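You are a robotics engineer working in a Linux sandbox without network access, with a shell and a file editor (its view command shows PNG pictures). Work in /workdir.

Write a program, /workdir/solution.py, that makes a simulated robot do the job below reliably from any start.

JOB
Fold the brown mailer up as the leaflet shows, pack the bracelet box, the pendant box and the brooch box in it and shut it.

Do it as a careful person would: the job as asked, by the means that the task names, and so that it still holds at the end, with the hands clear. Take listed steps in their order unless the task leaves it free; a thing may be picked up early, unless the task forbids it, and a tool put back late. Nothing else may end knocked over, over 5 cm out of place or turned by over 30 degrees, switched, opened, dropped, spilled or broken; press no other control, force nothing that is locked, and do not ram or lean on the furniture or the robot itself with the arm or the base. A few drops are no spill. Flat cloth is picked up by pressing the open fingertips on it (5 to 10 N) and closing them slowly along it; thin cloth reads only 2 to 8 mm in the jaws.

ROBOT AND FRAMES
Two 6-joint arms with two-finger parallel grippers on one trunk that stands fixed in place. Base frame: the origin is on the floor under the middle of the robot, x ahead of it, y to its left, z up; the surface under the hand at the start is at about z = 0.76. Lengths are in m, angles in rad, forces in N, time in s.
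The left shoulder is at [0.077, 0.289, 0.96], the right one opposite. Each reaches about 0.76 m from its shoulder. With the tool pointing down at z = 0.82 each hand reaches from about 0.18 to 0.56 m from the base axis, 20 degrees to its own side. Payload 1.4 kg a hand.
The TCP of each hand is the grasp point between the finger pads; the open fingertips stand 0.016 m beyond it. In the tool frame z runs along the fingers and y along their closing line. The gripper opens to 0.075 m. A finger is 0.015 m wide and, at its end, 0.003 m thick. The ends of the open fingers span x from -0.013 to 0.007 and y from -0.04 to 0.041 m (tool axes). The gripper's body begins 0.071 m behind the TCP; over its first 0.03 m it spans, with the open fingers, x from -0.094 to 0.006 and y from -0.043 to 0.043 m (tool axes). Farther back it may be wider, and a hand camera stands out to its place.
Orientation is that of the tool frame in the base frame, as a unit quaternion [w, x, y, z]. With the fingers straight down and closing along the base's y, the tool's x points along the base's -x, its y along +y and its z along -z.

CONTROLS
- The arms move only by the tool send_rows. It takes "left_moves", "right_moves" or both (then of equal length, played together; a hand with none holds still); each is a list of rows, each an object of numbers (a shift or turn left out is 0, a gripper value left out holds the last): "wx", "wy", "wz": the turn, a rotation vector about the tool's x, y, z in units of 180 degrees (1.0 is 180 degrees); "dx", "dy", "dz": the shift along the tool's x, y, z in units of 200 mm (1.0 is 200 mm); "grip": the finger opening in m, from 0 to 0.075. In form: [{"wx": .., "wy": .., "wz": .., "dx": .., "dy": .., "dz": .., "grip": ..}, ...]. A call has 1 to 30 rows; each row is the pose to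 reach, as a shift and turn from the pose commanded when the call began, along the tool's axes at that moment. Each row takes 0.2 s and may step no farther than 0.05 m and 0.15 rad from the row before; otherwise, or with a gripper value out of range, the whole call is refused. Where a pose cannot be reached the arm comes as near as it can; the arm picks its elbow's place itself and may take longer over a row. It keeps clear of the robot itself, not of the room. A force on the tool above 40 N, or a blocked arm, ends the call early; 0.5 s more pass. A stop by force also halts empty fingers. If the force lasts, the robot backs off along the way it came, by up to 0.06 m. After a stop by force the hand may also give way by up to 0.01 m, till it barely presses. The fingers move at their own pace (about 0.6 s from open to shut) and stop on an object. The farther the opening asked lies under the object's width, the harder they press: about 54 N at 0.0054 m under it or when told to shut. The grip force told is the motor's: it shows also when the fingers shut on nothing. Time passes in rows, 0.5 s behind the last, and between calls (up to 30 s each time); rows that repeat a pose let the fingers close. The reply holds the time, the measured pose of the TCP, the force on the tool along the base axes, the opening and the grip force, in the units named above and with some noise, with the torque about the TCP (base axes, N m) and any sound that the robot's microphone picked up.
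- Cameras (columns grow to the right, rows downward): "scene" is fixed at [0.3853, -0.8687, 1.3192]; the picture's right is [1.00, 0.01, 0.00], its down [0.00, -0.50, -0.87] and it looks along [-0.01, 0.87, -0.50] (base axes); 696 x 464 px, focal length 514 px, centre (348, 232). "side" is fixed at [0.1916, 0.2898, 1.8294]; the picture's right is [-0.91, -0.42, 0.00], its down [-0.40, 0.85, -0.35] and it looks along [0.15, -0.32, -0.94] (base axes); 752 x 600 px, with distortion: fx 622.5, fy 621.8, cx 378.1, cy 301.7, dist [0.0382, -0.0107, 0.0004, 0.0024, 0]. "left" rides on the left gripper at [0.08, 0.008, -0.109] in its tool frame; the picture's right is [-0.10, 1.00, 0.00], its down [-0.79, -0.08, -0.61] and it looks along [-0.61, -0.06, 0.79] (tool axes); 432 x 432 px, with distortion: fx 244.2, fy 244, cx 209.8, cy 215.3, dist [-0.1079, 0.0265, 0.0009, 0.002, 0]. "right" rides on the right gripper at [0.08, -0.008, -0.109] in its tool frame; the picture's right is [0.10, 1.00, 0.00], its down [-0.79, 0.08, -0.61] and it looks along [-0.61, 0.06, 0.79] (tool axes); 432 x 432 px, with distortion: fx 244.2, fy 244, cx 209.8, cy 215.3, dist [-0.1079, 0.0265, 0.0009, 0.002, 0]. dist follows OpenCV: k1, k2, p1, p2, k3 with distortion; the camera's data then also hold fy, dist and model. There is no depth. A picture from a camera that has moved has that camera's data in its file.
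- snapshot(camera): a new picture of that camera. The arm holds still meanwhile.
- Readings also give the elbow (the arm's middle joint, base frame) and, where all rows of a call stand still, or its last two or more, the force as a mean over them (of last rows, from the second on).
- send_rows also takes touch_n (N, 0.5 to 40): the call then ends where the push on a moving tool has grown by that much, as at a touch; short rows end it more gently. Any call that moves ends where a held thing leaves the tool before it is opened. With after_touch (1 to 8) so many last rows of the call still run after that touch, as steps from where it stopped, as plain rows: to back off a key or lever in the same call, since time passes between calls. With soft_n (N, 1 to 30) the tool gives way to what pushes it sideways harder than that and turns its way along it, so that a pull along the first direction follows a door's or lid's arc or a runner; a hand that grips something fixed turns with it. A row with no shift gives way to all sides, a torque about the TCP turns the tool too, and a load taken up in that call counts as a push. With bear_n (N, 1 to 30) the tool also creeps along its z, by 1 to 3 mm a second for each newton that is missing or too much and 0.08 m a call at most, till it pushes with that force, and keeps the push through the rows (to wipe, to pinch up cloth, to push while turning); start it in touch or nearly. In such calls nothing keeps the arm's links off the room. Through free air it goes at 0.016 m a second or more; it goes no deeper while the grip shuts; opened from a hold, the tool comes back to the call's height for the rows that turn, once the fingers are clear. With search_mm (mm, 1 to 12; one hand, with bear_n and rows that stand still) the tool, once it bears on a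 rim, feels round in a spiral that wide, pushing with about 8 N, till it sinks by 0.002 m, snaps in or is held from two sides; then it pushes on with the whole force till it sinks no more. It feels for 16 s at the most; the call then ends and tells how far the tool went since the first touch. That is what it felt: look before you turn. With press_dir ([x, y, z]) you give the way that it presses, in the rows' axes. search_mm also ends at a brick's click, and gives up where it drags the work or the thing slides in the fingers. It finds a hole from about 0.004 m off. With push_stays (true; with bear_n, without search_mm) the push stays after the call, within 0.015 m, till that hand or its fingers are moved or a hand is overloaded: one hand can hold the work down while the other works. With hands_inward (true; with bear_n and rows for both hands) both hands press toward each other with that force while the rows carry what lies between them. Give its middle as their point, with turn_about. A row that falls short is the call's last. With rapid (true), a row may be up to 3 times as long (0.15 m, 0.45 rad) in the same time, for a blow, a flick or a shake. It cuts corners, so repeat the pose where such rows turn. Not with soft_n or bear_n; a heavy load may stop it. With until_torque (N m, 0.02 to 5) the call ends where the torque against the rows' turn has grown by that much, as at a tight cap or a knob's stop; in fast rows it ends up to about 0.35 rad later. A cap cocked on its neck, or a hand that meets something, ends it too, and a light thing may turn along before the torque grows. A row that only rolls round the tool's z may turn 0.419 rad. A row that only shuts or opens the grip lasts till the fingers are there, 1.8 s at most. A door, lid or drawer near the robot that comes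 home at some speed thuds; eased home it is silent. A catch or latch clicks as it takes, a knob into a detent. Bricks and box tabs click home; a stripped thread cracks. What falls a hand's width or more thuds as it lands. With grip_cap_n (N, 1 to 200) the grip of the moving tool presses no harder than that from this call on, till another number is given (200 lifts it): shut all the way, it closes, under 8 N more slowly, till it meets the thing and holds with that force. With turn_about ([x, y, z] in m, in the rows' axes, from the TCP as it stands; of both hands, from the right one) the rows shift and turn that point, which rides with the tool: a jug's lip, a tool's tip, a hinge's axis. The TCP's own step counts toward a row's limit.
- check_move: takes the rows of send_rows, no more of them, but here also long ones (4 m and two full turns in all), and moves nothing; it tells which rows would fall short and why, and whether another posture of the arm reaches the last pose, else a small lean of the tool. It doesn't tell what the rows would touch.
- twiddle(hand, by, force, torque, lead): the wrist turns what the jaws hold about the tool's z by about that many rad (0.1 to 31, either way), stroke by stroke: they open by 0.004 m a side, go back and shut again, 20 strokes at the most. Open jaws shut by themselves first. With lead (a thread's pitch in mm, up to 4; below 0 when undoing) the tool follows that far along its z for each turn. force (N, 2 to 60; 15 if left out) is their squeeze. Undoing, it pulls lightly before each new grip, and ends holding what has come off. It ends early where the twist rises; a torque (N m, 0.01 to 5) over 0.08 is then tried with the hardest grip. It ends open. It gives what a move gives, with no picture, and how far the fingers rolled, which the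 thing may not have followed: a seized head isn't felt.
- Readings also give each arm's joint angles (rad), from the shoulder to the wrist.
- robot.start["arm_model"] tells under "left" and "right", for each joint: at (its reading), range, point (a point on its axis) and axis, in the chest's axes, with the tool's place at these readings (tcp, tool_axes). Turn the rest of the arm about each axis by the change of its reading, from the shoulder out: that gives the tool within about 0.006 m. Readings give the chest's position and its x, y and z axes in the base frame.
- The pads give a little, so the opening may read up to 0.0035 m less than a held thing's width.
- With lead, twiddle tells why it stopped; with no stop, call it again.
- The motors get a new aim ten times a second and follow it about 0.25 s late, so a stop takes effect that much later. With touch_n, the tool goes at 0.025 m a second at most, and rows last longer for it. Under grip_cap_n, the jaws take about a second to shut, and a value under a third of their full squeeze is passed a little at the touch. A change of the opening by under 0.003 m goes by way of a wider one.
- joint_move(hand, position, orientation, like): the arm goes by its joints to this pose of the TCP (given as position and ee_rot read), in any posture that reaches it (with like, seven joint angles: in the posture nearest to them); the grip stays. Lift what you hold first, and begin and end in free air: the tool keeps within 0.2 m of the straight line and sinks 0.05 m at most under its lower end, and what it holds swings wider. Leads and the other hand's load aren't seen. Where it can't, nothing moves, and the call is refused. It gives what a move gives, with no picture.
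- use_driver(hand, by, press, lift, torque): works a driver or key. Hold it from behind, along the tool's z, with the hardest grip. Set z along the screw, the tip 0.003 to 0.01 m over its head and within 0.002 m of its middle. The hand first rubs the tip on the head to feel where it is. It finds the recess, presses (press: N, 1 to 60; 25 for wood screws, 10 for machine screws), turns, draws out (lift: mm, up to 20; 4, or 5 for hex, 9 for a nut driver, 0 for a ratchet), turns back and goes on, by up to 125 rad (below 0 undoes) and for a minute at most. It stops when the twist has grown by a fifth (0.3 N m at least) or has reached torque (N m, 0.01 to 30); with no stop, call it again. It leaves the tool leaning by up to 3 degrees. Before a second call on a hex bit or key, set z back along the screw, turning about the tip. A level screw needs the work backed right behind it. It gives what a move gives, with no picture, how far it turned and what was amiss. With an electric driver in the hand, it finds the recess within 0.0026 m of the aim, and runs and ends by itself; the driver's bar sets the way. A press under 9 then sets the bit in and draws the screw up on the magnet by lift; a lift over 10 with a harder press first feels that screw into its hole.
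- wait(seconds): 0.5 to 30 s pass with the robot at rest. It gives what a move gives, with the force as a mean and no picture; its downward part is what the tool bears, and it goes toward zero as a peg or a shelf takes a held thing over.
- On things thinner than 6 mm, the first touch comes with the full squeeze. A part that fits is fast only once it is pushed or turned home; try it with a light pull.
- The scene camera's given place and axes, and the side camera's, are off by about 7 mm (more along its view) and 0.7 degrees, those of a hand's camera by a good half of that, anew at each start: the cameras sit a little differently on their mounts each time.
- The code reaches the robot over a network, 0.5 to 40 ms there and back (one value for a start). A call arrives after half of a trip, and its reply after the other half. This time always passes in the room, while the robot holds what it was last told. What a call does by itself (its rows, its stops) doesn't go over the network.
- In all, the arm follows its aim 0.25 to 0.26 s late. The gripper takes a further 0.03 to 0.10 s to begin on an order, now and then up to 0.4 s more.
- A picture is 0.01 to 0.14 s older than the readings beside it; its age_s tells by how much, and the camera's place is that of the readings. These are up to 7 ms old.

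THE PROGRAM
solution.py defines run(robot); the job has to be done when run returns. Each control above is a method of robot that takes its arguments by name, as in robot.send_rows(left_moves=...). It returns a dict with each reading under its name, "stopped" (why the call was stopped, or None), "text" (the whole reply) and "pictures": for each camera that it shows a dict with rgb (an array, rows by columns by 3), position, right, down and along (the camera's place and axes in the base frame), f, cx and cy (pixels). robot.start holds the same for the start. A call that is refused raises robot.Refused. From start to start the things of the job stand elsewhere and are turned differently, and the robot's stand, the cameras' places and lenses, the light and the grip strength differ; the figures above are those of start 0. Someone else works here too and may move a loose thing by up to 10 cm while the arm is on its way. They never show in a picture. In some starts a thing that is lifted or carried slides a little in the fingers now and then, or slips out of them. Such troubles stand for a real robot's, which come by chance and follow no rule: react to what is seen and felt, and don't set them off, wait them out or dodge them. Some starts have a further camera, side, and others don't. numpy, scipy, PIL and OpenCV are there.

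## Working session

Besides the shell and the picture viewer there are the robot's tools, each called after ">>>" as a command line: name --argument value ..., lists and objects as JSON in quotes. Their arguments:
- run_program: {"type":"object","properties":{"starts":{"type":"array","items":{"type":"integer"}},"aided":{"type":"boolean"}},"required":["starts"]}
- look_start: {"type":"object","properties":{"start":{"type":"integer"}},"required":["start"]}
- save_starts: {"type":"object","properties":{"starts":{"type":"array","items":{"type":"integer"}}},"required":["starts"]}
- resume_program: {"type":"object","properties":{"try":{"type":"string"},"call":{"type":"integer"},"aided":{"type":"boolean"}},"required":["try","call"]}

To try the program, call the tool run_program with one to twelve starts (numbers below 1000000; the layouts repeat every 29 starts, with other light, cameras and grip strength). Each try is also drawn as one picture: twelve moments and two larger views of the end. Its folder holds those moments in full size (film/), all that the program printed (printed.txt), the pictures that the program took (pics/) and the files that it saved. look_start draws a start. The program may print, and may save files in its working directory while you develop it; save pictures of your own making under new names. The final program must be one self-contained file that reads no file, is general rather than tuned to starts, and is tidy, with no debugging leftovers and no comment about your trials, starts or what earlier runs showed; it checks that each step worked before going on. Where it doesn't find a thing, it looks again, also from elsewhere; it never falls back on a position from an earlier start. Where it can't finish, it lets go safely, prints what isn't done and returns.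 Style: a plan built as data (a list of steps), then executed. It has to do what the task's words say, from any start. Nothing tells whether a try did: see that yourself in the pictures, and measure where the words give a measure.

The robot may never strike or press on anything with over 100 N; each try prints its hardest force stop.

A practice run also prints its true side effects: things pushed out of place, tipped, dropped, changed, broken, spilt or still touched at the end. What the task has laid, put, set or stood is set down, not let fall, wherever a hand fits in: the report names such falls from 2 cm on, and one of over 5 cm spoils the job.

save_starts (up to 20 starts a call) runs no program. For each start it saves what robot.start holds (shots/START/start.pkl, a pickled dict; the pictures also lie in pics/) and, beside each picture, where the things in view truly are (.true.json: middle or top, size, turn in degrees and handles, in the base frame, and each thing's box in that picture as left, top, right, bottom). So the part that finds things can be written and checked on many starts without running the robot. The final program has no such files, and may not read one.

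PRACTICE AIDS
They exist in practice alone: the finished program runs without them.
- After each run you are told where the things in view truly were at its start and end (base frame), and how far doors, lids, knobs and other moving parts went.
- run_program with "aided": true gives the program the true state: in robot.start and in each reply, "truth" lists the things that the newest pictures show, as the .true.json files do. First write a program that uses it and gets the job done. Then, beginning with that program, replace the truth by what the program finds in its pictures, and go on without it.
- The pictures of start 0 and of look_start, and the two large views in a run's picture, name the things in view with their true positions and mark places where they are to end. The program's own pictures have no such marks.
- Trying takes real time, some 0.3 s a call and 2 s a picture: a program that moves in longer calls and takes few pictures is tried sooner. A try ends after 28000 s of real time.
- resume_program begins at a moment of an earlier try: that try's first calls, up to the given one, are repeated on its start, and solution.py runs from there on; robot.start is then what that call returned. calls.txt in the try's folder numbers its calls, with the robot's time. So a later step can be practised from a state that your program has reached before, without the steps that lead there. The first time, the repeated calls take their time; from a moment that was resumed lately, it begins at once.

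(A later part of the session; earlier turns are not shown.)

```bash
cd /workdir; sed -n 1955,2264p solution.py
```

```text
                self.snags.append(self.frame @ goal)
                raise

    def plan_carry(self, name, targets, costs, lift, limit, skews=(0,)):
        origin = inv(self.frame) @ self.boxes[name]
        for askew, side in product(skews, ("right", "left")):
            stroke = carrying(side, name, origin, targets, costs, lift, askew)
            for snag in self.snags:
                apart = inv(snag) @ self.frame @ stroke.poses[:, 1]
                stroke.cost += 1.5 * (norm(apart[:, :3, 3]) < 35) * (apart[:, 2, 2] > .995)
            with suppress(Failed):
                return self.choose(stroke, limit=limit)[0]
        return None

    def carry(self, name, stroke):
        """Takes a last look at a box from just above it, picks it up and sets it down."""
        side, planned = stroke.side, self.boxes[name]
        if side == "left":
            self.park("right")
        self.travel(side, stroke.poses[0], WIDE, rest=2)
        if not (self.at_tray(name) or self.spot(name, [self.view(side)], 150)):
            self.search_box(name)
        moved = inv(planned) @ self.boxes[name]
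        if norm(moved[:2, 3]) > 15 or abs(compass(moved[:, 0])) > 10 or norm((self.hand(side) - stroke.poses[0])[:, 3]) > 20:
            raise Failed(f"the {name} is no longer where it was")
        stroke.poses[:3] = inv(self.frame) @ self.boxes[name] @ inv(planned) @ self.frame @ stroke.poses[:3]
        self.move(side, pose(p=24 * EZ) @ stroke.poses[1], stroke.gaps[1])
        self.lower(side, stroke.poses[1], 7)
        self.grip(side, 0, 30)
        if not self.holds_box(side, name):
            raise Failed(f"the fingers have missed the {name}")
        self.carried[side] = name, inv(self.frame @ stroke.poses[1]) @ self.boxes.pop(name)
        try:
            self.move(side, stroke.poses[2])
            self.set_down(side, stroke.poses[3], stroke.poses[5])
        except Failed:
            if side in self.carried and self.holds_box(side, name):
                self.move(side, pose(p=30 * EZ) @ self.hand(side))
                self.set_down(side, stroke.poses[2], stroke.poses[1])
            raise
        finally:
            self.carried.clear()

    def holds_box(self, side, name):
        return -7 < self.read_gap(side) - BOX_SIZES[name][1] < 4

    def set_down(self, side, above, goal):
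        name, held = self.carried[side]
        self.travel(side, above, 0)
        self.move(side, pose(p=28 * EZ) @ goal)
        if not self.holds_box(side, name):
            raise Failed(f"the {name} has slipped out of the fingers")
        self.lower(side, goal, 26)
        self.carried.clear()
        self.boxes[name] = self.frame @ goal @ held
        self.grip(side, BOX_SIZES[name][1] + 6)
        self.move(side, above)

    def elbow_room(self, name, places, route):
        """How far a box at each of these places is from the other boxes and from the mailer on its route."""
        rim = put(lying(name, *places.T)[:, None], box_points(name)) * (1, 1, 0) + (TABLE + 1) * EZ
        angles = self.angles if self.erected() else {}
        rooms = [card_distance(put(inv(placed(*place)), rim), angles) for place in route]
        if not self.erected():
            rooms.append(norm(put(inv(placed(*route[-1])), rim) - (-6, -282, 0)) - 38)
        others = [distance_to_box(rim, *other) for other in self.boxes.items() if other[0] != name]
        return np.min(rooms, (0, 2)), np.min(others + [np.full(rim.shape[:2], 99)], (0, 2))

    def free_places(self, side, name, route):
        """Poses for a box on a bare part of the table from which that hand could easily pack it, and their costs."""
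        places = choices(range(-230, 251, 20), range(-210, 231, 20), range(5, 180, 15)).T + (*HANDY[side], 0)
        places = places[self.table_room(places) > 30]
        card, others = self.elbow_room(name, places, route)
        poses, yaw = lying(name, *places.T), places[:, 2]
        rim = put(poses[:, None], box_points(name))[..., :2]
        clutter = np.minimum(KDTree(TABLE_GRID[~self.bare, :2]).query(rim)[0], rim[..., 1] - TABLE_GRID[0, 1]).min(1)
        costs = (tight(card, 25, 45) + tight(others, 22, 40) + tight(clutter, 16, 25)
                 + (norm(places[:, :2] - HANDY[side]) / 250) ** 2 + .6 * np.sin(np.radians(yaw + 50 * SIGN[side])) ** 2)
        ranked = np.argsort(costs)[:np.sum(costs < 4)]
        best = [index for each in np.unique(yaw) for index in ranked[yaw[ranked] == each][:2]]
        return inv(self.frame) @ poses[best], 2 * costs[best]

    def put_aside(self, name, route):
        middle = self.boxes[name][:2, 3]
        skews = (0, 15, -15) if norm(middle - self.arms["right"].base[:2]) > PAD_REACH else (0,)
        for side in sorted(HANDY, key=lambda side: norm(middle - HANDY[side])):
            targets, costs = self.free_places(side, name, route)
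            if len(targets) and (stroke := self.plan_carry(name, targets, costs, 55, 2.5, skews)):
                return self.carry(name, stroke)
        return self.pull("right", name, route)

    def pull(self, side, name, route):
        """Draws a box that cannot be gripped where it lies into the open, with the fingertips on its top."""
        where = self.boxes[name]
        bearing, length = choices(range(0, 360, 20), (50, 80, 110))
        ways = spin(turn(EZ, bearing), np.outer(length, EX))
        places = np.r_[where[:2, 3], compass(where[:, 0])] + ways
        rooms = [np.minimum(*self.elbow_room(name, places - share * ways, route[:1])) for share in (0, .5)]
        way = ways[(tight(rooms[0], 15, 35) + tight(rooms[1], 0, 10) + norm(places[:, :2] - HANDY[side]) / 60).argmin()]
        stroke, = self.choose(pulling(side, name, *put(inv(self.frame), where[:3, 3] + np.outer((0, 1), way))))
        self.begin(stroke)
        self.follow(stroke, slice(1, 4), speed=40)
        self.follow(stroke, slice(4, None))
        self.boxes[name] = pose(p=way) @ where
        self.aim_camera(side, put(inv(self.frame), where[:3, 3] + way), 180 - self.place[2], 25, 300)
        if not self.spot(name, [self.view(side)], 150):
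            self.search_box(name)

    def in_the_way(self):
        route = self.route() if self.within_reach(self.place) else np.linspace(self.place, self.nearer(), 5)
        return [name for name, where in self.boxes.items()
                if self.elbow_room(name, np.array([[*where[:2, 3], compass(where[:, 0])]]), route)[0] < 12]

    def route(self):
        stations = [FOR_BACK, FOR_FRONT, FOR_SIDES][sum(self.angles[f"{end} wall"] > 60 for end in ("front", "back")):]
        stops = [self.place, *map(self.on_table, stations)]
        if not self.within_reach(self.place):
            stops.insert(1, self.nearer())
        return np.concatenate([np.linspace(first, last, 5) for first, last in zip(stops, stops[1:])])

    def clear_way(self, _):
        self.put_aside(min(self.in_the_way(), key=lambda name: self.boxes[name][1, 3]), self.route())

    def pack(self, name):
        if name not in self.boxes:
            self.search_box(name)
        limit = 6 if self.at_tray(name) or name in self.set_aside else 3.6
        stroke = self.plan_carry(name, *berths(name, self.packed), 105, limit)
        if stroke:
            self.carry(name, stroke)
        else:
            self.put_aside(name, [self.place])
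            self.set_aside.add(name)

    def jutting(self):
        """For each packed box that lies where the lid's wings or flap come down, the way to push it."""
        ways = {}
        for name, where in self.packed.items():
            for inward, limit in ((EX, 57), (EY, 82.5), (-EY, 82.5)):
                excess = -(box_corners(name, where) @ inward).min() - limit
                if excess > 0:
                    ways[name] = (excess + 6) * inward
        return ways

    def tidy(self, side):
        name, way = max(self.jutting().items(), key=lambda each: norm(each[1]))
        stroke, = self.choose(nudging(side, name, self.packed[name], way), limit=6)
        self.park(OTHER[side])
        self.begin(stroke)
        self.lower(side, stroke.poses[1], 8)
        self.follow(stroke, slice(2, None), speed=30)
        self.packed[name] = pose(p=way) @ self.packed[name]

    # ------------------------------------------------------------ working through the plan

    def on_table(self, station):
        """The station's place, moved in from the table's edges as far as needed."""
        place = station.place
        for *normal, offset in self.table_edges:
            lack = offset + 18 - (put(placed(*place), station.ground)[:, :2] @ normal).min()
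            place = place + max(lack, 0) * np.r_[normal, 0]
        return place

    def go_to(self, station, slack):
        goal = self.on_table(station)
        wings_in_the_way = self.angles["right lid wing"] > 60 and self.angles["back wall"] + self.angles["lid"] > 105
        for _ in range(0 if wings_in_the_way else 4):
            way = goal - self.place
            if max(norm(way[:2]), 4.5 * abs(way[2])) < slack and self.table_room(put(self.frame, station.ground)).min() > 8:
                break
            if self.standing_sides():
                self.slide_tray(self.standing_sides()[0], goal)
            else:
                self.drag(goal)
            self.look()

    def withdraw(self):
        """Lets go of everything and backs the hands away, the one that holds the mailer down last."""
        for side in sorted(SIGN, key=lambda side: -self.arms[side].force[2]):
            with suppress(Failed):
                here = self.hand(side)
                if self.crowding(side, (self.frame @ here)[None], self.read_gap(side), spare=25)[0][0] > 0:
                    self.move(side, here)
                    self.grip(side, min(self.read_gap(side) + 12, WIDE))
                    self.move(side, pose(p=8 * EZ) @ here @ pose(p=-70 * EZ), speed=40)

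    def attempt(self, step, again):
        if again and step.creases:
            self.whim = max(self.whim, .3)
        try:
            if step.station:
                self.go_to(step.station, 10 if again else step.station.slack)
            if not step.done(self):
                step.action(self, step.subject)
            self.whim = 0
        except Failed as failure:
            self.whim += .3
            print(f"Trouble while trying to {step.name}: {failure}.")
            self.withdraw()
        self.look(step.creases)

    def execute(self, plan):
        """Always works on the first step whose result is not there, so that a step that came undone is repeated."""
        tries = Counter()
        while step := next((step for step in plan if not step.done(self)), None):
            tries[step.name] += 1
            if tries[step.name] <= step.tries:
                self.attempt(step, tries[step.name] > 1)
            elif step.vital:
                raise Failed(f"could not {step.name}")
            else:
                plan = [other for other in plan if other is not step]


# ---------------------------------------------------------------- the plan

@dataclass
class Step:
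    name: str
    action: Callable
    subject: str
    done: Callable
    station: Station = None
    creases: tuple = ()  # those that the step may leave at any angle
    tries: int = 6
    vital: bool = True


def bent(low, high, *creases):
    """A test of whether these creases' angles add up to something between low and high."""
    return lambda job: low <= sum(job.angles[name] for name in creases) <= high


def surveyed_from_near(job):
    return job.surveyed_at is not None and job.within_reach(job.surveyed_at)


def is_near(job):
    return surveyed_from_near(job) or job.within_reach(job.place)


def wing_can_be_gripped(job):
    return job.angles["back wall"] > 60 or on_face("left lid wing", job.angles, 60, 212)[2] > 12


def wing_folded(side):
    """Once the lid is part of the way down, the side wall guides the wing."""
    return lambda job: (80 if job.lid_is_down() else 87) <= job.angles[f"{side} lid wing"] <= 120


def ears_folded(side):
    return lambda job: min(job.angles[f"{side} {end} ear"] for end in ("front", "back")) >= EAR_LEAST


def lid_is_clear(job):
    return bent(0, 80, "back wall", "lid")(job) or len(job.packed) == len(BOX_SIZES)


def is_shut(job):
    return on_face("lid", job.angles, PANELS["lid"].length, 0)[2] < 86


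def build_plan():
    plan = [
        Step("clear a way for the blank", Job.clear_way, "", lambda job: is_near(job) or not job.in_the_way(),
             tries=8, vital=False),
        Step("draw the blank within reach of both hands", Job.fetch, "", is_near),
        Step("measure the blank from near by", Job.survey_again, "", surveyed_from_near, tries=2),
        Step("move the boxes out of the way", Job.clear_way, "", lambda job: job.erected() or not job.in_the_way(),
             tries=10, vital=False),
        Step("lift a lid wing", Job.crease_wing, "left", wing_can_be_gripped, FOR_BACK, ("left lid wing",)),
        Step("raise the back wall", Job.back_wall, "left", bent(72, 110, "back wall"), FOR_BACK,
             ("back wall", "lid", "left lid wing", "left back ear", "right back ear")),
        Step("raise the front wall", Job.front_wall, "left", bent(72, 110, "front wall"), FOR_FRONT,
             ("front wall", "left front ear", "right front ear"))]
    plan += [Step(f"fold the {side} ears in", Job.ears, side, ears_folded(side), FOR_FRONT,
                  (f"{side} front ear", f"{side} back ear")) for side in SIGN]
    for side in SIGN:
        creases = tuple(side_swings(side, 0, 0))
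        plan += [
            Step(f"raise the {side} side", Job.raise_side, side, bent(40, 290, *creases),
                 FOR_RIGHT_EDGE if side == "right" else FOR_SIDES, creases),
            Step(f"roll the {side} side in", Job.roll_side, side, lambda job, side=side: side in job.standing_sides(),
                 FOR_SIDES, creases),
            Step(f"click the {side} tabs home", Job.latch_side, side, lambda job, side=side: job.clicks[side] >= 2,
                 FOR_SIDES, creases, tries=2, vital=False)]
    plan += [Step("lean the lid back", Job.lean_lid, "right", lid_is_clear, FOR_LID, ("lid", "tuck flap"), tries=2, vital=False)]
    plan += [Step(f"pack the {name}", Job.pack, name, lambda job, name=name: name in job.packed, FOR_LID, tries=9)
             for name in BOX_SIZES]
    plan += [Step("push the boxes clear of the walls", Job.tidy, "left", lambda job: not job.jutting(), FOR_LID,
                  tries=4, vital=False)]
    plan += [Step("fold the tuck flap", Job.tuck_flap, "right", bent(52, 115, "tuck flap"), FOR_LID, ("lid", "tuck flap"))]
    plan += [Step(f"fold the {side} lid wing", Job.lid_wing, side, wing_folded(side), FOR_LID,
                  ("lid", "tuck flap", f"{side} lid wing")) for side in ("right", "left")]
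    return plan + [Step("shut the lid", Job.shut, "right", is_shut, FOR_LID,
                        ("lid", "tuck flap", "left lid wing", "right lid wing"))]


def run(robot):
    job, plan = Job(robot), build_plan()
    try:
        job.find_blank()
        job.survey()
        job.scan_table()
        job.execute(plan)
    except Failed as failure:
        print(f"Giving up: {failure}.")
        job.withdraw()
    undone = [step.name for step in plan if not step.done(job)]
    print("Not done: " + "; ".join(undone) if undone else "The mailer is folded, packed and shut.")
```

```bash
cd /workdir; sed -n 790,1155p solution.py
```

```text
ROW_TIME = 0.2
NOWHERE = np.array([3000.0, 0, 0])
ROBOT_BODY = [((-150, -470, 800), (165, 470, 858)), ((-40, -40, 850), (40, 40, 1600)),
              ((10, 250, 850), (125, 350, 1000)), ((10, -350, 850), (125, -250, 1000))]


def tight(room, least, plenty):
    """0 where there is plenty of room, 1 where there is just enough, and more below that."""
    return np.maximum((plenty - room) / (plenty - least), 0) ** 2


def pointing(roll, lean, towards):
    """Tool axes: fingers down, rolled, and with the wrist leaning towards that compass direction."""
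    return turn(spin(turn(EZ, towards), EY), lean) @ turn(EZ, roll) @ DOWN


def tip_at(R, point, tip=TIP):
    return pose(R, point - spin(R, tip))


@dataclass
class Stroke:
    """The ways in which a hand could make one movement; poses and forces are in the mailer's frame."""
    side: str
    poses: np.ndarray  # ways x moments x 4 x 4
    cost: np.ndarray
    gaps: np.ndarray = 0.0
    forces: np.ndarray = 0.0
    angles: dict = field(default_factory=dict)
    touches: tuple = ()
    shifts: np.ndarray = field(default_factory=pose)  # where the mailer has got to at each moment
    pins: bool = False  # whether the fingertips need the table under them

    def __post_init__(self):
        moments = self.poses.shape[-3]
        self.shifts = np.broadcast_to(self.shifts, (moments, 4, 4))
        self.gaps = np.broadcast_to(self.gaps, moments).astype(float)
        self.forces = np.broadcast_to(self.forces, (moments, 3)).astype(float)

    def way(self, index):
        return replace(self, poses=self.poses[index], cost=self.cost[index])

    def after(self, moment):
        return Stroke(self.side, self.poses[moment:], self.cost, self.gaps[moment:], self.forces[moment:])


class Rig:
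    """The two arms and what is known about the things around them."""

    def __init__(self, robot):
        self.robot = robot
        self.reply = robot.start
        self.arms = {side: Arm(side) for side in SIGN}
        self.random = np.random.default_rng(0)
        self.place = NOWHERE
        self.table_edges = np.array([[1.0, 0, 0]])
        self.angles = {name: 0.0 for name in PANELS if name != "floor"}
        self.boxes = {}
        self.carried = {}
        self.clicks = Counter()
        self.latching = None  # the side whose tabs a click would come from
        self.whim = 0  # grows with each failure, so that the next try is made in another way
        for side in SIGN:
            self.take_readings_as_aim(side)

    @property
    def frame(self):
        return placed(*self.place)

    def table_room(self, points):
        """How far inside the table's edges these points of the base frame lie."""
        return (points[..., :2] @ self.table_edges[:, :2].T - self.table_edges[:, 2]).min(-1)

    def read_pose(self, side):
        w, x, y, z = self.reply[f"{side}_ee_rot"]
        return pose(Rotation.from_quat([x, y, z, w]).as_matrix(), np.multiply(self.reply[f"{side}_position"], 1000))

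    def read_joints(self, side):
        return self.arms[side].ik(self.read_pose(side))

    def read_force(self, side):
        """The push of that hand on its work, in the mailer's axes."""
        return -spin(inv(self.frame), self.reply.get(f"{side}_mean force", self.reply[f"{side}_force"]))

    def read_gap(self, side):
        return self.reply[f"{side}_opening"] * 1000

    def hand(self, side):
        """Where that hand is, in the mailer's frame."""
        return inv(self.frame) @ self.arms[side].true(self.read_joints(side))

    def take_readings_as_aim(self, side):
        arm = self.arms[side]
        arm.aim, arm.force = self.read_pose(side), np.zeros(3)
        arm.pose = arm.true(self.read_joints(side))

    def wait(self, seconds):
        self.hear(self.robot.wait(seconds=seconds))

    def hear(self, reply):
        self.reply = reply
        self.clicks[self.latching] += str(reply.get("heard")).count("click")

    def play(self, tracks, rest=0, **options):
        """Sends rows of motor angles and finger gaps for one or both arms, splitting rows that are too long."""
        pieces, rows = 1, {}
        for side, (q, gaps) in tracks.items():
            arm = self.arms[side]
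            q = np.r_[[arm.ik(arm.aim)], np.clip(q, JOINT_LOW + .004, JOINT_HIGH - .004)]
            steps = inv(arm.fk(q[:-1])) @ arm.fk(q[1:])
            pieces = np.maximum(pieces, np.maximum(norm(steps[:, :3, 3]) / 48, norm(rotvec(steps[:, :3, :3])) / .144))
            rows[side] = np.c_[q, np.r_[arm.gap, gaps]]
        ends = np.r_[0, np.cumsum(np.ceil(pieces))]
        order = np.arange(1, ends[-1] + rest + 1)
        while len(order):
            part, moves = np.array_split(order, -(-len(order) // 30))[0], {}
            for side in tracks:
                arm = self.arms[side]
                *q, gaps = (np.interp(part, ends, column) for column in rows[side].T)
                aims = arm.fk(np.transpose(q))
                steps = inv(arm.aim) @ aims
                table = np.c_[rotvec(steps[:, :3, :3]) / np.pi, steps[:, :3, 3] / 200, np.clip(gaps / 1000, 0, .075)]
                moves[f"{side}_moves"] = [dict(zip(("wx", "wy", "wz", "dx", "dy", "dz", "grip"), row))
                                          for row in table.tolist()]
                arm.aim, arm.gap = aims[-1], gaps[-1]
            order = order[self.send(list(tracks), len(part), **moves, **options):]

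    def send(self, sides, count, **arguments):
        """Gives the number of rows that are done; card that brushes past the fingers is no reason to give up."""
        try:
            self.hear(self.robot.send_rows(**arguments))
            stop, short = self.reply["stopped"], any("out of reach" in key for key in self.reply)
        except self.robot.Refused as refusal:
            stop, short = str(refusal), True
        if short:
            for side in sides:
                self.settle(side)
        if stop and "left the tool" in stop and not (short or self.carried):
            pressing = {side: (arm.ik(arm.aim)[None], np.array([arm.gap]))
                        for side, arm in self.arms.items() if side not in sides}
            for side, arm in self.arms.items():
                arm.aim = self.read_pose(side)
            if pressing:
                self.play(pressing)
            return max(int(stop.split()[3]) - 1, 0)
        if stop or short:
            for side in SIGN:
                self.take_readings_as_aim(side)
            raise Failed(f"an arm was stopped: {stop or 'out of reach'}")
        return count

    def settle(self, side):
        """Makes the arm's aim the place where it is, after a move was cut short."""
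        try:
            self.reply = self.robot.joint_move(hand=side, position=list(self.reply[f"{side}_position"]),
                                               orientation=list(self.reply[f"{side}_ee_rot"]))
        except self.robot.Refused:
            pass
        self.take_readings_as_aim(side)

    def glide(self, goals, speed=60, rest=0, **options):
        """Moves hands in step through (poses, gaps, forces) given in the mailer's frame."""
        keys, spans = {}, 1e-3
        for side, (poses, gaps, forces) in goals.items():
            arm = self.arms[side]
            poses = np.concatenate([[arm.pose], self.frame @ np.reshape(poses, (-1, 4, 4))])
            gaps = np.r_[arm.gap, np.broadcast_to(arm.gap if gaps is None else gaps, len(poses) - 1)]
            forces = np.r_[[arm.force], np.broadcast_to(spin(self.frame, forces), (len(poses) - 1, 3))]
            aims = arm.fk(arm.motor(poses, forces))
            steps = inv(aims[:-1]) @ aims[1:]
            spans = np.maximum(spans, np.max([norm(steps[:, :3, 3]) / speed, norm(rotvec(steps[:, :3, :3])) / .55,
                                              np.abs(np.diff(gaps)) / 60], 0))
            keys[side] = poses, gaps, forces
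        times = np.r_[0, np.cumsum(spans)]
        at = np.interp(np.linspace(0, times[-1], int(times[-1] / ROW_TIME) + 2)[1:], times, np.arange(len(times)))
        i = np.minimum(at.astype(int), len(spans) - 1)
        share = (at - i)[:, None]
        tracks = {}
        for side, (poses, gaps, forces) in keys.items():
            arm = self.arms[side]
            steps = inv(poses[i]) @ poses[i + 1]
            dense = poses[i] @ pose(rot(rotvec(steps[:, :3, :3]) * share), steps[:, :3, 3] * share)
            tracks[side] = (arm.motor(dense, forces[i] + (forces[i + 1] - forces[i]) * share),
                            np.interp(at, np.arange(len(gaps)), gaps))
            arm.pose, arm.force = poses[-1], forces[-1]
        self.play(tracks, rest, **options)

    def move(self, side, poses, gaps=None, forces=(0, 0, 0), **options):
        self.glide({side: (poses, gaps, forces)}, **options)

    def follow(self, stroke, part, **options):
        self.move(stroke.side, stroke.poses[part], stroke.gaps[part], stroke.forces[part], **options)

    def grip(self, side, gap, squeeze=200):
        arm = self.arms[side]
        self.play({side: (arm.ik(arm.aim)[None], np.array([gap], float))}, rest=3, grip_cap_n=squeeze)

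    def crowding(self, side, poses, gaps, angles=None, touches=(), shifts=np.eye(4), spare=0):
        """How cramped a hand is at each of its poses (base frame), and the balls that cover its arm there."""
        balls = self.arms[side].balls(poses, gaps)
        local = put(inv(self.frame @ shifts)[..., None, :, :], balls)
        angles = {**self.angles, **(angles or {})}
        loose = np.concatenate([card_distance(local[..., :FINGERS, :], angles, touches),
                                card_distance(local[..., FINGERS:, :], angles)], -1)
        for name, where in self.boxes.items():
            if name not in touches:
                loose = np.minimum(loose, distance_to_box(balls, name, where))
        low = local[..., 2] - BALL_RADII
        if "table" in touches:
            low = low[..., FINGER_ENDS:]
        return (self.near_body(balls) + tight(low.min(-1), 3, 8 + spare)
                + tight((loose - BALL_RADII).min(-1), 2, 8 + spare)), balls

    @staticmethod
    def near_body(balls):
        return tight((np.min([box_distance(balls, *box) for box in ROBOT_BODY], 0) - BALL_RADII).min(-1), 14, 26)

    @staticmethod
    def elbowing(balls, others):
        balls, others = np.float32(balls - (400, 0, TABLE)), np.float32(others - (400, 0, TABLE))
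        square = ((balls ** 2).sum(-1)[..., :, None] + (others ** 2).sum(-1)[..., None, :]
                  - 2 * balls @ np.swapaxes(others, -1, -2))
        apart = np.sqrt(np.maximum(square, 0)) - np.float32(BALL_RADII[:, None] + BALL_RADII)
        return tight(apart.min((-1, -2)), 18, 35)

    def rate(self, stroke, keep=60):
        """The best ways of a stroke: their numbers, how cramped they are and the balls that they sweep."""
        moments = stroke.poses.shape[1]
        some = np.unique(np.linspace(0, moments - 1, min(moments, 14)).round().astype(int))
        poses = self.frame @ stroke.poses[:, some]
        arm = self.arms[stroke.side]
        q = arm.motor(poses, spin(self.frame, stroke.forces[some]))
        strain = tight(joint_room(q).min(1), .02, .14)
        if stroke.pins:
            strain += tight(self.table_room(put(poses, TIP)).min(1), 16, 26)
        ways = np.argsort(stroke.cost + strain)[:8 * keep]
        angles = {name: a[some] if np.size(a) == moments > 1 else a for name, a in stroke.angles.items()}
        crowding, balls = self.crowding(stroke.side, poses[ways], stroke.gaps[some], angles, stroke.touches, stroke.shifts[some])
        aimed = arm.balls(arm.fk(q[ways, ::2]), stroke.gaps[some][::2])
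        cramp = strain[ways] + crowding.max(1) + self.near_body(aimed).max(1)
        balls = np.concatenate([balls, aimed], 1)
        best = np.argsort(stroke.cost[ways] + cramp)[:keep]
        return ways[best], cramp[best], balls[best]

    def choose(self, first, *others, limit=4.0):
        """Picks a way for a stroke of one hand and for the strokes that the other hand makes meanwhile."""
        first, *others = (replace(stroke, cost=stroke.cost + self.whim * self.random.random(len(stroke.cost)))
                          for stroke in (first, *others))
        ways, cramp, balls = self.rate(first)
        total, picks = first.cost[ways] + cramp, []
        for stroke in others:
            its_ways, its_cramp, its_balls = self.rate(stroke, 30)
            pair = its_cramp + np.array([self.elbowing(its_balls[:, :, None], b).max((1, 2)) for b in balls])
            best = (pair + stroke.cost[its_ways]).argmin(1)
            pair = pair[np.arange(len(ways)), best]
            total, cramp = total + pair + stroke.cost[its_ways[best]], np.maximum(cramp, pair)
            picks.append(its_ways[best])
        best = total.argmin()
        if cramp[best] > limit:
            raise Failed("there is no room for the hands")
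        return [first.way(ways[best])] + [stroke.way(pick[best]) for stroke, pick in zip(others, picks)]

    def travel(self, side, goal, gap, rest=0):
        """Takes a hand through free air to a pose in the mailer's frame, round whatever is in the way."""
        arm, other = self.arms[side], self.arms[OTHER[side]]
        goal = self.frame @ goal
        low, high = JOINT_LOW + .01, JOINT_HIGH - .01
        start, end = arm.ik(arm.aim), np.clip(arm.motor(goal), low, high)
        others = other.balls(other.pose, other.gap)

        def route(bows, share):
            waves = np.sin(np.pi * share[:, None] * np.arange(1, 5))
            return np.clip(start + (end - start) * share[:, None] + waves @ bows, low, high)

        def opening(share):
            return np.interp(share, (.25, .75), (arm.gap, gap))

        def strides(poses):
            corners = put(poses[..., None, :, :], [(0, 0, 20), (86, 0, -120), (-90, 0, -80)])
            return norm(np.diff(corners, axis=-3, prepend=corners[..., :1, :, :])).max(-1)

        bows, spread = np.zeros((4, 6)), np.array([.2, .2, .2, .3, .3, .2]) / np.arange(1, 5)[:, None]
        share = np.linspace(0, 1, 12 + int(strides(arm.fk(route(bows, np.linspace(0, 1, 9)))).sum() / 24))
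        sizes, free = np.linspace(0, 1, 20)[:, None, None], 0
        for attempt in range(24):
            tries = np.r_[bows + self.random.normal(size=(20, 4, 6)) * spread * sizes ** 2, bows * sizes[4:-1:3]]
            q = route(tries if attempt else tries[:1], share)
            poses = arm.true(q)
            cramp, balls = self.crowding(side, poses, opening(share), spare=16)
            cramp += self.elbowing(balls, others) + self.load_crowding(side, poses) + tight(joint_room(q), 0, .05)
            cramp, stride = np.sqrt(cramp), strides(poses)
            gone = np.cumsum(stride, 1)
            excused = np.maximum(cramp[:, :1] - gone / 80, cramp[:, -1:] - (gone[:, -1:] - gone) / 80)
            worst = np.maximum(cramp - np.maximum(excused, 0), 0) + np.maximum(stride / 45 - 1, 0)
            best = (worst.max(1) + worst.mean(1) + gone[:, -1] / 1000 + .1 * norm(np.diff(q, axis=1)).sum(1)).argmin()
            bows = tries[best]
            free += worst[best].max() < .15 + .02 * attempt
            if free > min(attempt, 2):
                break
        if worst[best].max() > .9:
            raise Failed(f"there is no free way for the {side} hand")
        share = np.linspace(0, 1, 200)
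        q = route(bows, share)
        steps = inv(arm.fk(q[:-1])) @ arm.fk(q[1:])
        spans = np.max([norm(steps[:, :3, 3]) / 220, norm(rotvec(steps[:, :3, :3])) / .68,
                        np.abs(np.diff(q, axis=0)).max(1) / .9], 0)
        times = np.r_[0, np.cumsum(spans + 1e-3)]
        share = np.interp(np.linspace(0, times[-1], int(times[-1] / ROW_TIME) + 2)[1:], times, share)
        arm.pose, arm.force = goal, np.zeros(3)
        self.play({side: (route(bows, share), opening(share))}, rest)

    def load_crowding(self, side, poses):
        """How near a carried box comes to the card, the table and the robot."""
        if side not in self.carried:
            return 0
        name, held = self.carried[side]
        points = put((poses @ held)[..., None, :, :], box_points(name))
        room = np.min([card_distance(put(inv(self.frame), points), self.angles), points[..., 2] - TABLE - 20,
                       box_distance(points, *ROBOT_BODY[0])], 0)
        return tight(room.min(-1), 8, 30)

    def begin(self, stroke):
        self.travel(stroke.side, stroke.poses[0], stroke.gaps[0])

    def feel_down(self, side, target, depth=7):
        """Lowers the fingertips until they bear on something; gives how far above the target that was."""
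        self.move(side, pose(p=6 * EZ) @ target, rest=2)
        idle = np.clip(self.read_force(side)[2], -1, 1)
        for height in np.arange(0, -depth, -1.5):
            self.move(side, pose(p=height * EZ) @ target, rest=2)
            if idle - self.read_force(side)[2] > (3.5 if self.whim else 2.2):
                return self.hand(side)[2, 3] - target[2, 3]
        raise Failed(f"the {side} hand feels nothing under it")

    def press(self, hold, force, sideways=0):
        """Sets the fingertips on the card and presses it to the table."""
        side, target = hold.side, hold.poses[0]
        self.travel(side, target @ pose(p=-35 * EZ), hold.gaps[0])
        height = self.feel_down(side, target, 14)
        hold.poses = pose(p=height * EZ) @ hold.poses
        hold.forces[0] = -.6 * force * EZ
        self.bear(hold, 0, -force * EZ + sideways)

    def bear(self, stroke, moment, force):
        """Corrects a stroke's push at one moment until the arm feels that force."""
        for _ in range(5):
            self.follow(stroke, moment, speed=40, rest=2)
            missing = force - self.read_force(stroke.side)
            if abs(missing[2]) < 2 and norm(missing[:2]) < 1.5:
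                break
            stroke.forces[moment] += np.clip(.8 * missing, -6, 6)

    def let_go(self, *holds):
        self.glide({hold.side: (hold.poses[-1], None, (0, 0, 0)) for hold in holds}, rest=1)
        self.glide({hold.side: ([pose(p=6 * EZ) @ hold.poses[-1], hold.poses[-1] @ pose(p=-35 * EZ)], None, (0, 0, 0))
                    for hold in holds})


# ---------------------------------------------------------------- movements that fold card

HOLD = 19  # N with which one hand pins the card to the table
SIGHT = np.array([0, -.36, .93])
BERTHS = {"bracelet box": (36, 2), "pendant box": (-22, 33), "brooch box": (-22, -40)}
```

```bash
cd /workdir; cat dev/harness.py; cat dev/ed.py; cat dev/final.py; tail -75 runs/095_start884/calls.txt | cut -c1-150
```

```text
import os
os.environ['OMP_NUM_THREADS']=os.environ['OPENBLAS_NUM_THREADS']='1'
import sys,pickle,time,traceback,copy
import sol
from sol import *
np.set_printoptions(precision=1,suppress=True,linewidth=200)
CEN={'floor':(0,0),'front wall':(-101.8,0),'back wall':(102.2,0),'lid':(202.2,0)}
for sd,s in SIGN.items():
    for k,v in {'front ear':(-100.8,135),'back ear':(100.8,135),'outer wall':(0,144),'wall top':(0,182.9),'inner wall':(0,221.2),'lid wing':(203.6,123.8)}.items(): CEN[f'{sd} {k}']=(v[0],v[1]*s)
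def pr(*a): print(' '.join(' '.join(map(str,a)).replace('[ ','[').split()).replace('. ',' ').replace('.]',']').replace(' ]',']').replace('-0 ','0 ').replace('-0]','0]'))
def short(k): return ''.join(w[0] for w in k.split())
def describe(T):
    z=T[:3,2];lean=np.degrees(np.arccos(np.clip(-z[2],-1,1)));tw=compass(-z);R=turn(spin(turn(EZ,tw),EY),-lean)@T[:3,:3]
    return f"r{compass(-R[:,0]):.0f} l{lean:.0f} t{tw:.0f} @{put(T,TIP).round().astype(int)}"
def tdict(r): return {(t['name'].replace('brown mailer ','') if t['name']!='brown mailer' else 'floor'):t for t in r.get('truth') or []}
def tplace(T,ang,guess):
    K=[k for k in T if k in CEN]
    if not K: return np.array(guess,float),0
    Q=np.array([T[k]['centre'] for k in K])*1000;free=[k for k in PANELS if k!='floor' and k not in T and family(k)&set(K)]
    def f(x):
        F=panel_frames({**ang,**dict(zip(free,x[3:]))});return np.r_[(put(placed(*x[:3]),np.array([put(F[k],np.r_[CEN[k],1.4]) for k in K]))-Q).ravel(),(x[2:]-x0[2:])*.01]
    x0=np.r_[guess,[ang.get(k,0) for k in free]];r=least_squares(f,x0,loss='soft_l1',max_nfev=30);ang.update({k:round(v,1) for k,v in zip(free,r.x[3:])});return r.x[:3],np.abs(r.fun).max()
class Spy:
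    gauge=np.eye(4)
    def __init__(s,robot,n=0):
        s.r=robot;s.start=robot.start;s.Refused=robot.Refused;s.n=n;s.ang={};s.T={};s.take(robot.start)
    def take(s,r):
        if r.get('truth'): s.T={k:{**t,'centre':put(s.gauge,np.array(t['centre'])*1000)/1000,'yaw':t.get('yaw',0)+compass(s.gauge[:,0])} for k,t in tdict(r).items() if 'centre' in t};s.ang.update({k:t['now'] for k,t in s.T.items() if 'now' in t})
        for l in r.get('text','').split('\n'):
            if l and not l.startswith(('left','right','chest','clock','stopped in','truth','hardest','stops so')) and not r.get('pictures'): print('   TEXT',s.n,l[:100])
    def __getattr__(s,name):
        def f(**k):
            r=getattr(s.r,name)(**k);s.n+=1;s.take(r);return r
        return f
class Dev(Job):
    def __init__(s,robot,resume=None):
        sys.stdout=open('out.txt','w',buffering=1);s.log=[];s.t0=time.time();s.shown={}
        (Rig if resume else Job).__init__(s,Spy(robot))
        if resume:
            d,n=resume;st=pickle.load(open(f'/workdir/runs/{d}/state{n}.pkl','rb'));s.robot.n=n;s.robot.ang={**st.pop('ang'),**s.robot.ang};s.__dict__.update({'surveyed_at':st['place'],'whim':0,'snags':[],'packed':{},'set_aside':set(),'seen_angles':st['angles'],'latching':None,**st,**({'clicks':Counter(st['latched'])} if type(st['clicks'])==int else {})});s.angles={k:v for k,v in s.angles.items() if k in PANELS};s.robot.gauge=s.gauge;s.robot.take(robot.start)
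            if abs(s.reply['clock']-robot.start['clock'])>1 and robot.start['clock']>0:
                a,_=min(pickle.load(open(f'/workdir/runs/{d}/trace.pkl','rb')),key=lambda e:abs(e[1]['clock']-robot.start['clock']));s.reply=robot.start
                for h,arm in s.arms.items(): arm.aim=a[h];arm.pose=arm.true(arm.ik(a[h]));arm.gap=s.read_gap(h)
    def ready(s):
        """calibrates, or takes the calibration that an earlier run made on this start"""
        st=s.robot.start;s.key='%.4f_%.4f'%tuple(st['pictures']['scene']['position'][:2]);path=f'/workdir/dev/cal/{s.key}.pkl'
        s.number=int(os.getcwd().split('start')[-1])
        if os.path.exists(path):
            c=pickle.load(open(path,'rb'));s.place=c['place'];s.scene_pose=c['scene'];s.gauge=c['gauge'];s.table_edges=c['edges'];s.surveyed_at=s.place
            for h in SIGN: s.arms[h].trim=c[h];s.take_readings_as_aim(h)
        else:
            s.find_blank();pr('found',s.place);s.survey()
            true=np.load('/workdir/dev/poses.npy')[s.number%29]*[1000,1000,57.296]+[0,0,.11];s.gauge=placed(*s.place)@inv(placed(*true));pr('place',s.place,'error',s.place-true)
            for h in SIGN: pr(h,(s.arms[h].trim-TRIM_MEAN)/(TRIM_SPREAD+1e-9))
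            pickle.dump(dict(edges=s.table_edges,place=s.place,scene=s.scene_pose,gauge=s.gauge,number=s.number,**{h:s.arms[h].trim for h in SIGN}),open(path,'wb'))
        s.robot.gauge=s.gauge;import common;np.set_printoptions(precision=1,suppress=True,linewidth=200)
        s.robot.take({'truth':list(common.load(s.number%29)[1].values())});s.scan_table()
    def view(s,cam):
        v=Job.view(s,cam);s.log.append(dict(cam=cam,tag='view',n=s.robot.n,view=copy.copy(v),truth=s.robot.T,ang=dict(s.robot.ang),place=s.place,angles=dict(s.angles)));return v
    def save(s,tag=''):
        st={k:v for k,v in s.__dict__.items() if k not in('robot','log','t0','shown')};st['ang']=s.robot.ang
        pickle.dump(st,open(f'state{s.robot.n}.pkl','wb'));pr(f'== {s.robot.n} t{s.reply["clock"]:.0f}',s.place.round(),' '.join(f'{short(k)}={v:.0f}' for k,v in s.angles.items() if abs(v-s.told.get(k,0))>3.5));s.told={k:v if abs(v-s.told.get(k,0))>3.5 else s.told.get(k,0) for k,v in s.angles.items()}
    def snap(s,cam,tag=''):
        if cam=='side':
            if 'side' in s.robot.start['pictures']: s.robot.snapshot(camera=cam)
        else: s.view(cam)
    def trueboxes(s,T):
        for k in BOX_SIZES:
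            if k in T: s.boxes[k]=pose(turn(EZ,T[k]['yaw']+(90 if T[k]['size'][1]>T[k]['size'][0]+.005 else 0)),np.array(T[k]['centre'])*1000)
    def peek(s,cam): s.snap(cam,'peek')
    def truelook(s,cams=('side','scene')):
        for c in cams: s.snap(c,'look')
        if os.getcwd().startswith('/tmp'): return
        s.trueboxes(s.robot.T);tplace(s.robot.T,s.robot.ang,s.place);s.angles.update(s.robot.ang);s.place,e=tplace(s.robot.T,s.robot.ang,s.place);s.note('look')
    def look(s,creases=()):
        if os.getcwd().startswith('/tmp'):
            for h in SIGN:
                with suppress(Failed): s.stand_by(h)
            s.packed={k:inv(s.frame)@w for k,w in s.boxes.items() if s.erected() and s.at_tray(k)};return s.save()
        try: Job.look(s,creases)
        finally: s.log[-1]['creases']=creases
        T={k:v for e in s.log[-3:] for k,v in e['truth'].items()};A={**s.angles,**{k:t['now'] for k,t in T.items() if 'now' in t and k in PANELS}};p,_=tplace(T,dict(A),s.place)
        bad=[f'{short(k)} {s.angles[k]:.0f}/{v:.0f}' for k,v in A.items() if abs(v-s.angles[k])>(9 if 'ear' in k else 12 if 'top' in k or 'inner' in k else 5)]
        bad+=[f"{k[:4]} {(s.boxes[k][:3,3]-T[k]['centre']*1000).round()}" for k in s.boxes if k in T and s.at_tray(k) and norm(s.boxes[k][:3,3]-T[k]['centre']*1000)>7]
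        if bad or np.abs((p-s.place)*(1,1,3)).max()>4 or s.fit.agreement<.84 or s.fit.amiss: pr('  SEEN',(s.place-p).round(),'%.2f'%s.fit.agreement,*bad,*['?'+short(k) for k in s.fit.amiss])
        s.save()
    def spot(s,name,*a):
        r=Job.spot(s,name,*a);B=dict(s.boxes);s.trueboxes(s.robot.T);m=90 if 'broo' in name else 180
        if name in B and name in s.robot.T: e=inv(s.boxes[name])@B[name];pr('  spot',name[:4],r,e[:2,3].round(),round((compass(e[:,0])+m/2)%m-m/2))
        else: pr('  spot',name[:4],r)
        s.boxes=B;return r
    def note(s,tag,side=None,want=None):
        R=s.robot;p,e=tplace(R.T,R.ang,s.place);d=inv(s.frame)@placed(*p);o=f'{R.n} {tag}'
        if side:
            tip=put(s.hand(side),TIP);o+=f' {side[0]} tip{tip.round()} F{s.read_force(side).round()}'+(f' gap {s.read_gap(side):.1f}' if abs(s.read_gap(side)-s.arms[side].gap)>1.5 or tag.startswith('grip') else '')
            if want is not None: o+=f' lag{tip-put(want,TIP)}'
        ch={short(k):v for k,v in R.ang.items() if abs(v-s.shown.get(k,0))>.7};s.shown.update({k:v for k,v in R.ang.items() if short(k) in ch})
        pr(o,' '.join(f'{k}={v}' for k,v in ch.items()),(f'off{np.r_[d[:2,3],p[2]-s.place[2]]}' if np.abs(np.r_[d[:2,3],2*(p[2]-s.place[2])]).max()>1 else '')+(f' e{e:.0f}' if e>2 else '')+(f' TILT {R.T["floor"]["tilt"]}' if R.T.get('floor',{}).get('tilt') else ''))
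    def choose(s,*a,**k):
        o=Job.choose(s,*a,**k)
        if sys._getframe(1).f_code.co_name!='stand_by': print('  plan %.2f %.2f'%s.cramp,' | '.join(x.side[0]+' '+describe(x.poses[min(1,len(x.poses)-1)]) for x in o),*(['->',describe(s.frame@o[0].poses[-1])] if sys._getframe(1).f_code.co_name=='plan_carry' else []))
        return o
    def play(s,*a,**k):
        try: Job.play(s,*a,**k)
        finally: s.trace.append(({h:s.arms[h].aim for h in SIGN},{k:v for k,v in s.reply.items() if k not in('pictures','truth','text')}))
    trace=[];told={}
    def do(s,f):
        try: f()
        except Failed as e: print('FAILED',s.robot.n,str(e)[:110],[f.name for f in traceback.extract_tb(e.__traceback__)][2:5])
        except Exception: traceback.print_exc(file=sys.stdout,limit=-3)
        print(f'end clock {s.reply["clock"]:.0f} real {time.time()-s.t0:.0f} cpu {time.process_time():.0f}')
        pickle.dump(s.log,open('log.pkl','wb'));pickle.dump(s.trace,open('trace.pkl','wb'))
    def show(s): pr(s.place,' '.join(f'{short(k)}={v:.0f}' for k,v in s.angles.items() if abs(v)>2))
    def need(s,*c):
        for k,lo,hi in c:
            if not lo<=s.angles[k]<=hi and not os.getcwd().startswith('/tmp'): raise Failed(f'{k} is {s.angles[k]}')
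def full(j):
    R=j.robot;K=[k for k in R.T if k in CEN];Q=put(inv(j.frame),np.array([R.T[k]['centre'] for k in K])*1000);F=panel_frames({**j.angles,**R.ang});P=np.array([put(F[k],np.r_[CEN[k],1.4]) for k in K])
    x=least_squares(lambda x:(put(nudge(x),P)-Q).ravel(),np.zeros(6));g=inv(nudge(x.x)@F['tuck flap'])@j.hand('right')
    pr('     rot',np.degrees(x.x[:3]),'pos',x.x[3:],'res %.1f'%np.abs(x.fun).max(),'pad in flap',put(g,PAD)-(267,0,1.4),'z',10*g[:3,2],'y',10*g[:3,1],'tip',put(F['tuck flap'],(331,0,1.4)),'tuck flap' in K)
def ed(name,*pairs):
    import glob
    p=glob.glob(f'/workdir/src/{name}_*.py')[0] if len(name)==1 else name;s=open(p).read()
    for a,b in zip(pairs[::2],pairs[1::2]):
        if '…' in a:
            h,t=a.split('…');assert s.count(h)==1,(s.count(h),h);i=s.index(h);k=s.index(t,i+len(h)) if t else len(s);s=s[:i]+b+s[k:]
        else: assert s.count(a)==1,(s.count(a),a);s=s.replace(a,b)
    open(p,'w').write(s)
import glob,re,ast
parts=[open(p).read().strip('\n') for p in sorted(glob.glob('/workdir/src/[a-z]_*.py'))]
s='\n\n\n'.join(parts)+'\n'
s=s.replace('    def note(self, *a): pass\n\n','')
s=''.join(l for l in s.splitlines(True) if not re.search(r'self\.note\(|self\.cramp =|self\.fit = ',l))
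t=ast.parse(s);open('/workdir/solution.py','w').write(s)
names=[n.name for n in ast.walk(t) if isinstance(n,(ast.FunctionDef,ast.ClassDef))]+[x.id for n in t.body if isinstance(n,ast.Assign) for g in n.targets for x in ast.walk(g) if isinstance(x,ast.Name)]+[a.asname or a.name for n in t.body if isinstance(n,(ast.Import,ast.ImportFrom)) for a in n.names]
print('unused:',[n for n in names if len(re.findall(r'\b'+n+r'\b',s))<2 and not n.startswith('__')],'lines',s.count('\n'),'long',[i+1 for i,l in enumerate(s.split('\n')) if len(l)>130])
517 925.1 s snapshot
518 925.2 s snapshot
519 925.2 s snapshot
520 931.1 s send_rows
521 931.1 s snapshot
522 931.2 s snapshot
523 935.2 s send_rows
524 935.2 s snapshot
525 936.7 s send_rows
526 939.1 s send_rows
527 939.2 s snapshot
528 939.2 s snapshot
529 939.3 s snapshot
530 943.7 s send_rows
531 943.7 s snapshot
532 943.8 s snapshot
533 948.9 s send_rows
534 949.0 s snapshot
535 950.9 s send_rows
536 953.4 s send_rows
537 953.4 s snapshot
538 953.4 s snapshot
539 953.5 s snapshot
540 959.0 s send_rows
541 959.1 s snapshot
542 959.2 s snapshot
543 962.9 s send_rows
544 962.9 s snapshot
545 965.3 s send_rows
546 967.7 s send_rows
547 967.7 s snapshot
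548 967.8 s snapshot
549 967.8 s snapshot
550 972.4 s send_rows
551 972.4 s snapshot
552 972.5 s snapshot
553 976.6 s send_rows
554 976.7 s snapshot
555 978.8 s send_rows
556 981.6 s send_rows
557 981.6 s snapshot
558 981.7 s snapshot
559 981.7 s snapshot
560 988.4 s send_rows
561 988.4 s snapshot
562 988.5 s snapshot
563 993.2 s send_rows
564 993.3 s snapshot
565 995.0 s send_rows
566 997.4 s send_rows
567 997.5 s snapshot
568 997.5 s snapshot
569 997.5 s snapshot
570 1002.3 s send_rows
571 1002.4 s snapshot
572 1002.5 s snapshot
573 1006.8 s send_rows
574 1006.8 s snapshot
575 1009.2 s send_rows
576 1009.2 s snapshot
577 1011.3 s send_rows
578 1013.8 s send_rows
579 1013.8 s snapshot
580 1013.9 s snapshot
581 1013.9 s snapshot
582 1019.3 s send_rows
583 1019.4 s snapshot
584 1019.5 s snapshot
585 1024.6 s send_rows
586 1024.6 s snapshot
587 1026.8 s send_rows
588 1029.4 s send_rows
589 1029.5 s snapshot
590 1029.5 s snapshot
591 1029.5 s snapshot
```

```bash
cd /workdir; cmp solution.py keep/sol_095.py && echo same; sed -n 1942,1957p solution.py; sed -n 96,128p solution.py; sed -n 495,517p runs/095_start884/calls.txt | tr '\n' ';'; ls runs/095_start884/pics | grep png | tail -75 | tr '\n' ' '; ls runs/095_start884
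```

```text
same
            self.begin(press.after(7))
        self.follow(press, slice(9, None), speed=25, rest=12, touch_n=22)
        self.move(press.side, pose(p=45 * EZ) @ press.poses[-1], speed=30)
        self.angles.update({"back wall": 90, "lid": 90, "tuck flap": 90})

    # ------------------------------------------------------------ the boxes

    def lower(self, side, goal, slack):
        """Takes a hand down to a pose, or until it touches something not more than `slack` above it."""
        try:
            self.move(side, goal, speed=25, touch_n=12)
        except Failed:
            if self.hand(side)[2, 3] - goal[2, 3] > slack:
                self.snags.append(self.frame @ goal)
                raise

JOINT_POINTS = np.array([[0, 0, 0], [20, 0, 0], [20, 0, 264], [265, 0, 324], [339, 0, 324], [339, 0, 324.0]])
JOINT_AXES = np.array([EZ, EY, EY, EY, EZ, EX])
JOINT_LOW = np.array([-2.58, -1.535, -1.0, -1.535, -1.535, -2.059])
JOINT_HIGH = np.array([2.58, 2.059, 1.483, 1.535, 1.535, 2.059])
JOINT_STIFFNESS = np.array([250, 330, 330, 14, 15, 12.0])  # N m / rad
TCP_AT_ZERO = pose([[0, 0, 1], [0, 1, 0], [-1, 0, 0]], (505.3, 0, 280))
LINK_MASSES = [(1, 1.47, (20, 0, 130)), (2, 0.98, (140, 0, 318)), (3, 0.47, (320, 0, 378)),
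               (4, 0.40, (375, 0, 328)), (5, 0.70, (420, 0, 324))]
DOWN = np.diag([-1.0, 1, -1])
TIP = np.array([3, 0, 16.0])
PAD = np.array([2, 0, -4.0])
WRIST = np.array([-44, 0, -166.3])
WIDE = 75.0

# How a real arm differs from its readings: joint offsets, camera mount, arm mount, sag under load.
TRIM_MEAN = np.r_[0, .012, 0, 0, 0, 0, [0] * 6, 0, -.024, 0, 0, 0, -3, 0, .0008, .0005, .008, .015, 0]
TRIM_SPREAD = np.r_[.01, .012, .01, .05, .03, .05, [.005] * 3, [4] * 3, .004, .01, 0, 15, 5, 4,
                    0, .0003, .0003, .004, .002, 0]

# Balls (x, y, z, radius) that cover one shut finger, the rest of the hand and the arm's links.
FINGER_BALLS = np.array([(3, 1, 13, 3), (2, 1.5, 1, 3.5), (-14, 1.5, 0, 3.5), (2, 3, -14, 4.5), (-28, 2, -15, 4),
                         (0, 5, -30, 7), (-44, 4, -31, 5), (-2, 9, -45, 9), (-30, 6, -42, 8), (-64, 8, -47, 6),
                         (-4, 13, -62, 11), (-44, 12, -62, 10), (-83, 12, -60, 8), (-4, 13, -80, 11)])
HAND_BALLS = np.array([(x, y, -84, 13) for x in (-7, -44, -81) for y in (-30, 0, 30)]
                      + [(x, y, -77, 6) for x in (-88, -62, -26, 0) for y in (-37, 37)]
                      + [(-44, 0, z, 34) for z in (-122, -165)]
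                      + [(86, 0, -120, 18), (52, 0, -126, 9), (18, 0, -126, 10)], float)
LINK_BALLS = [(3, (339, 0, 390), 38), (3, (300, 0, 355), 38), (3, (265, 0, 324), 40),
              (2, (205, 0, 324), 30), (2, (150, 0, 324), 30), (2, (95, 0, 324), 32), (2, (25, 0, 280), 50)]
BALL_RADII = np.r_[np.repeat(FINGER_BALLS[:, 3], 2), HAND_BALLS[:, 3], [b[2] for b in LINK_BALLS]]
FINGER_ENDS, FINGERS = 10, 2 * len(FINGER_BALLS)


495 892.5 s send_rows;496 892.5 s snapshot;497 893.9 s send_rows;498 895.5 s send_rows;499 897.6 s send_rows;500 900.0 s send_rows;501 903.6 s send_rows;502 905.2 s send_rows;503 909.1 s send_rows;504 909.1 s snapshot;505 909.1 s snapshot;506 909.2 s snapshot;507 910.0 s snapshot;508 912.5 s send_rows;509 912.6 s snapshot;510 916.6 s send_rows;511 916.7 s snapshot;512 916.8 s snapshot;513 920.7 s send_rows;514 920.7 s snapshot;515 922.5 s send_rows;516 925.1 s send_rows;517 925.1 s snapshot;383_scene.png 409_left.png 410_right.png 411_scene.png 448_left.png 449_right.png 450_scene.png 475_left.png 476_right.png 477_scene.png 511_left.png 512_right.png 513_scene.png 526_left.png 527_right.png 528_scene.png 537_left.png 538_right.png 539_scene.png 540_scene.png 542_right.png 550_left.png 551_right.png 552_scene.png 553_scene.png 555_right.png 557_right.png 558_scene.png 560_right.png 563_left.png 564_right.png 565_scene.png 567_right.png 568_scene.png 570_right.png 573_left.png 574_right.png 575_scene.png 577_right.png 578_scene.png 580_right.png 583_left.png 584_right.png 585_scene.png 587_right.png 588_scene.png 590_right.png 593_left.png 594_right.png 595_scene.png 597_right.png 598_scene.png 600_right.png 603_left.png 604_right.png 605_scene.png 607_right.png 608_scene.png 610_right.png 613_left.png 614_right.png 615_scene.png 617_right.png 618_scene.png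 620_right.png 622_right.png 625_left.png 626_right.png 627_scene.png 629_right.png 630_scene.png 632_right.png 635_left.png 636_right.png 637_scene.png calls.txt
film
film.png
pics
printed.txt
solution.py
```

```bash
cd /workdir; python3 - <<'E'
import glob,cv2,numpy as np
f=sorted(glob.glob('runs/095_start884/pics/*_right.png'))[-26:-8]
ims=[]
for p in f:
    i=cv2.resize(cv2.imread(p),(250,250));cv2.putText(i,p.split('/')[-1][:3],(3,20),0,.7,(0,255,255),2);ims.append(i)
cv2.imwrite('tmp/b.png',np.vstack([np.hstack(ims[k:k+6]) for k in range(0,18,6)]))
E
```

```text
(no output)
```

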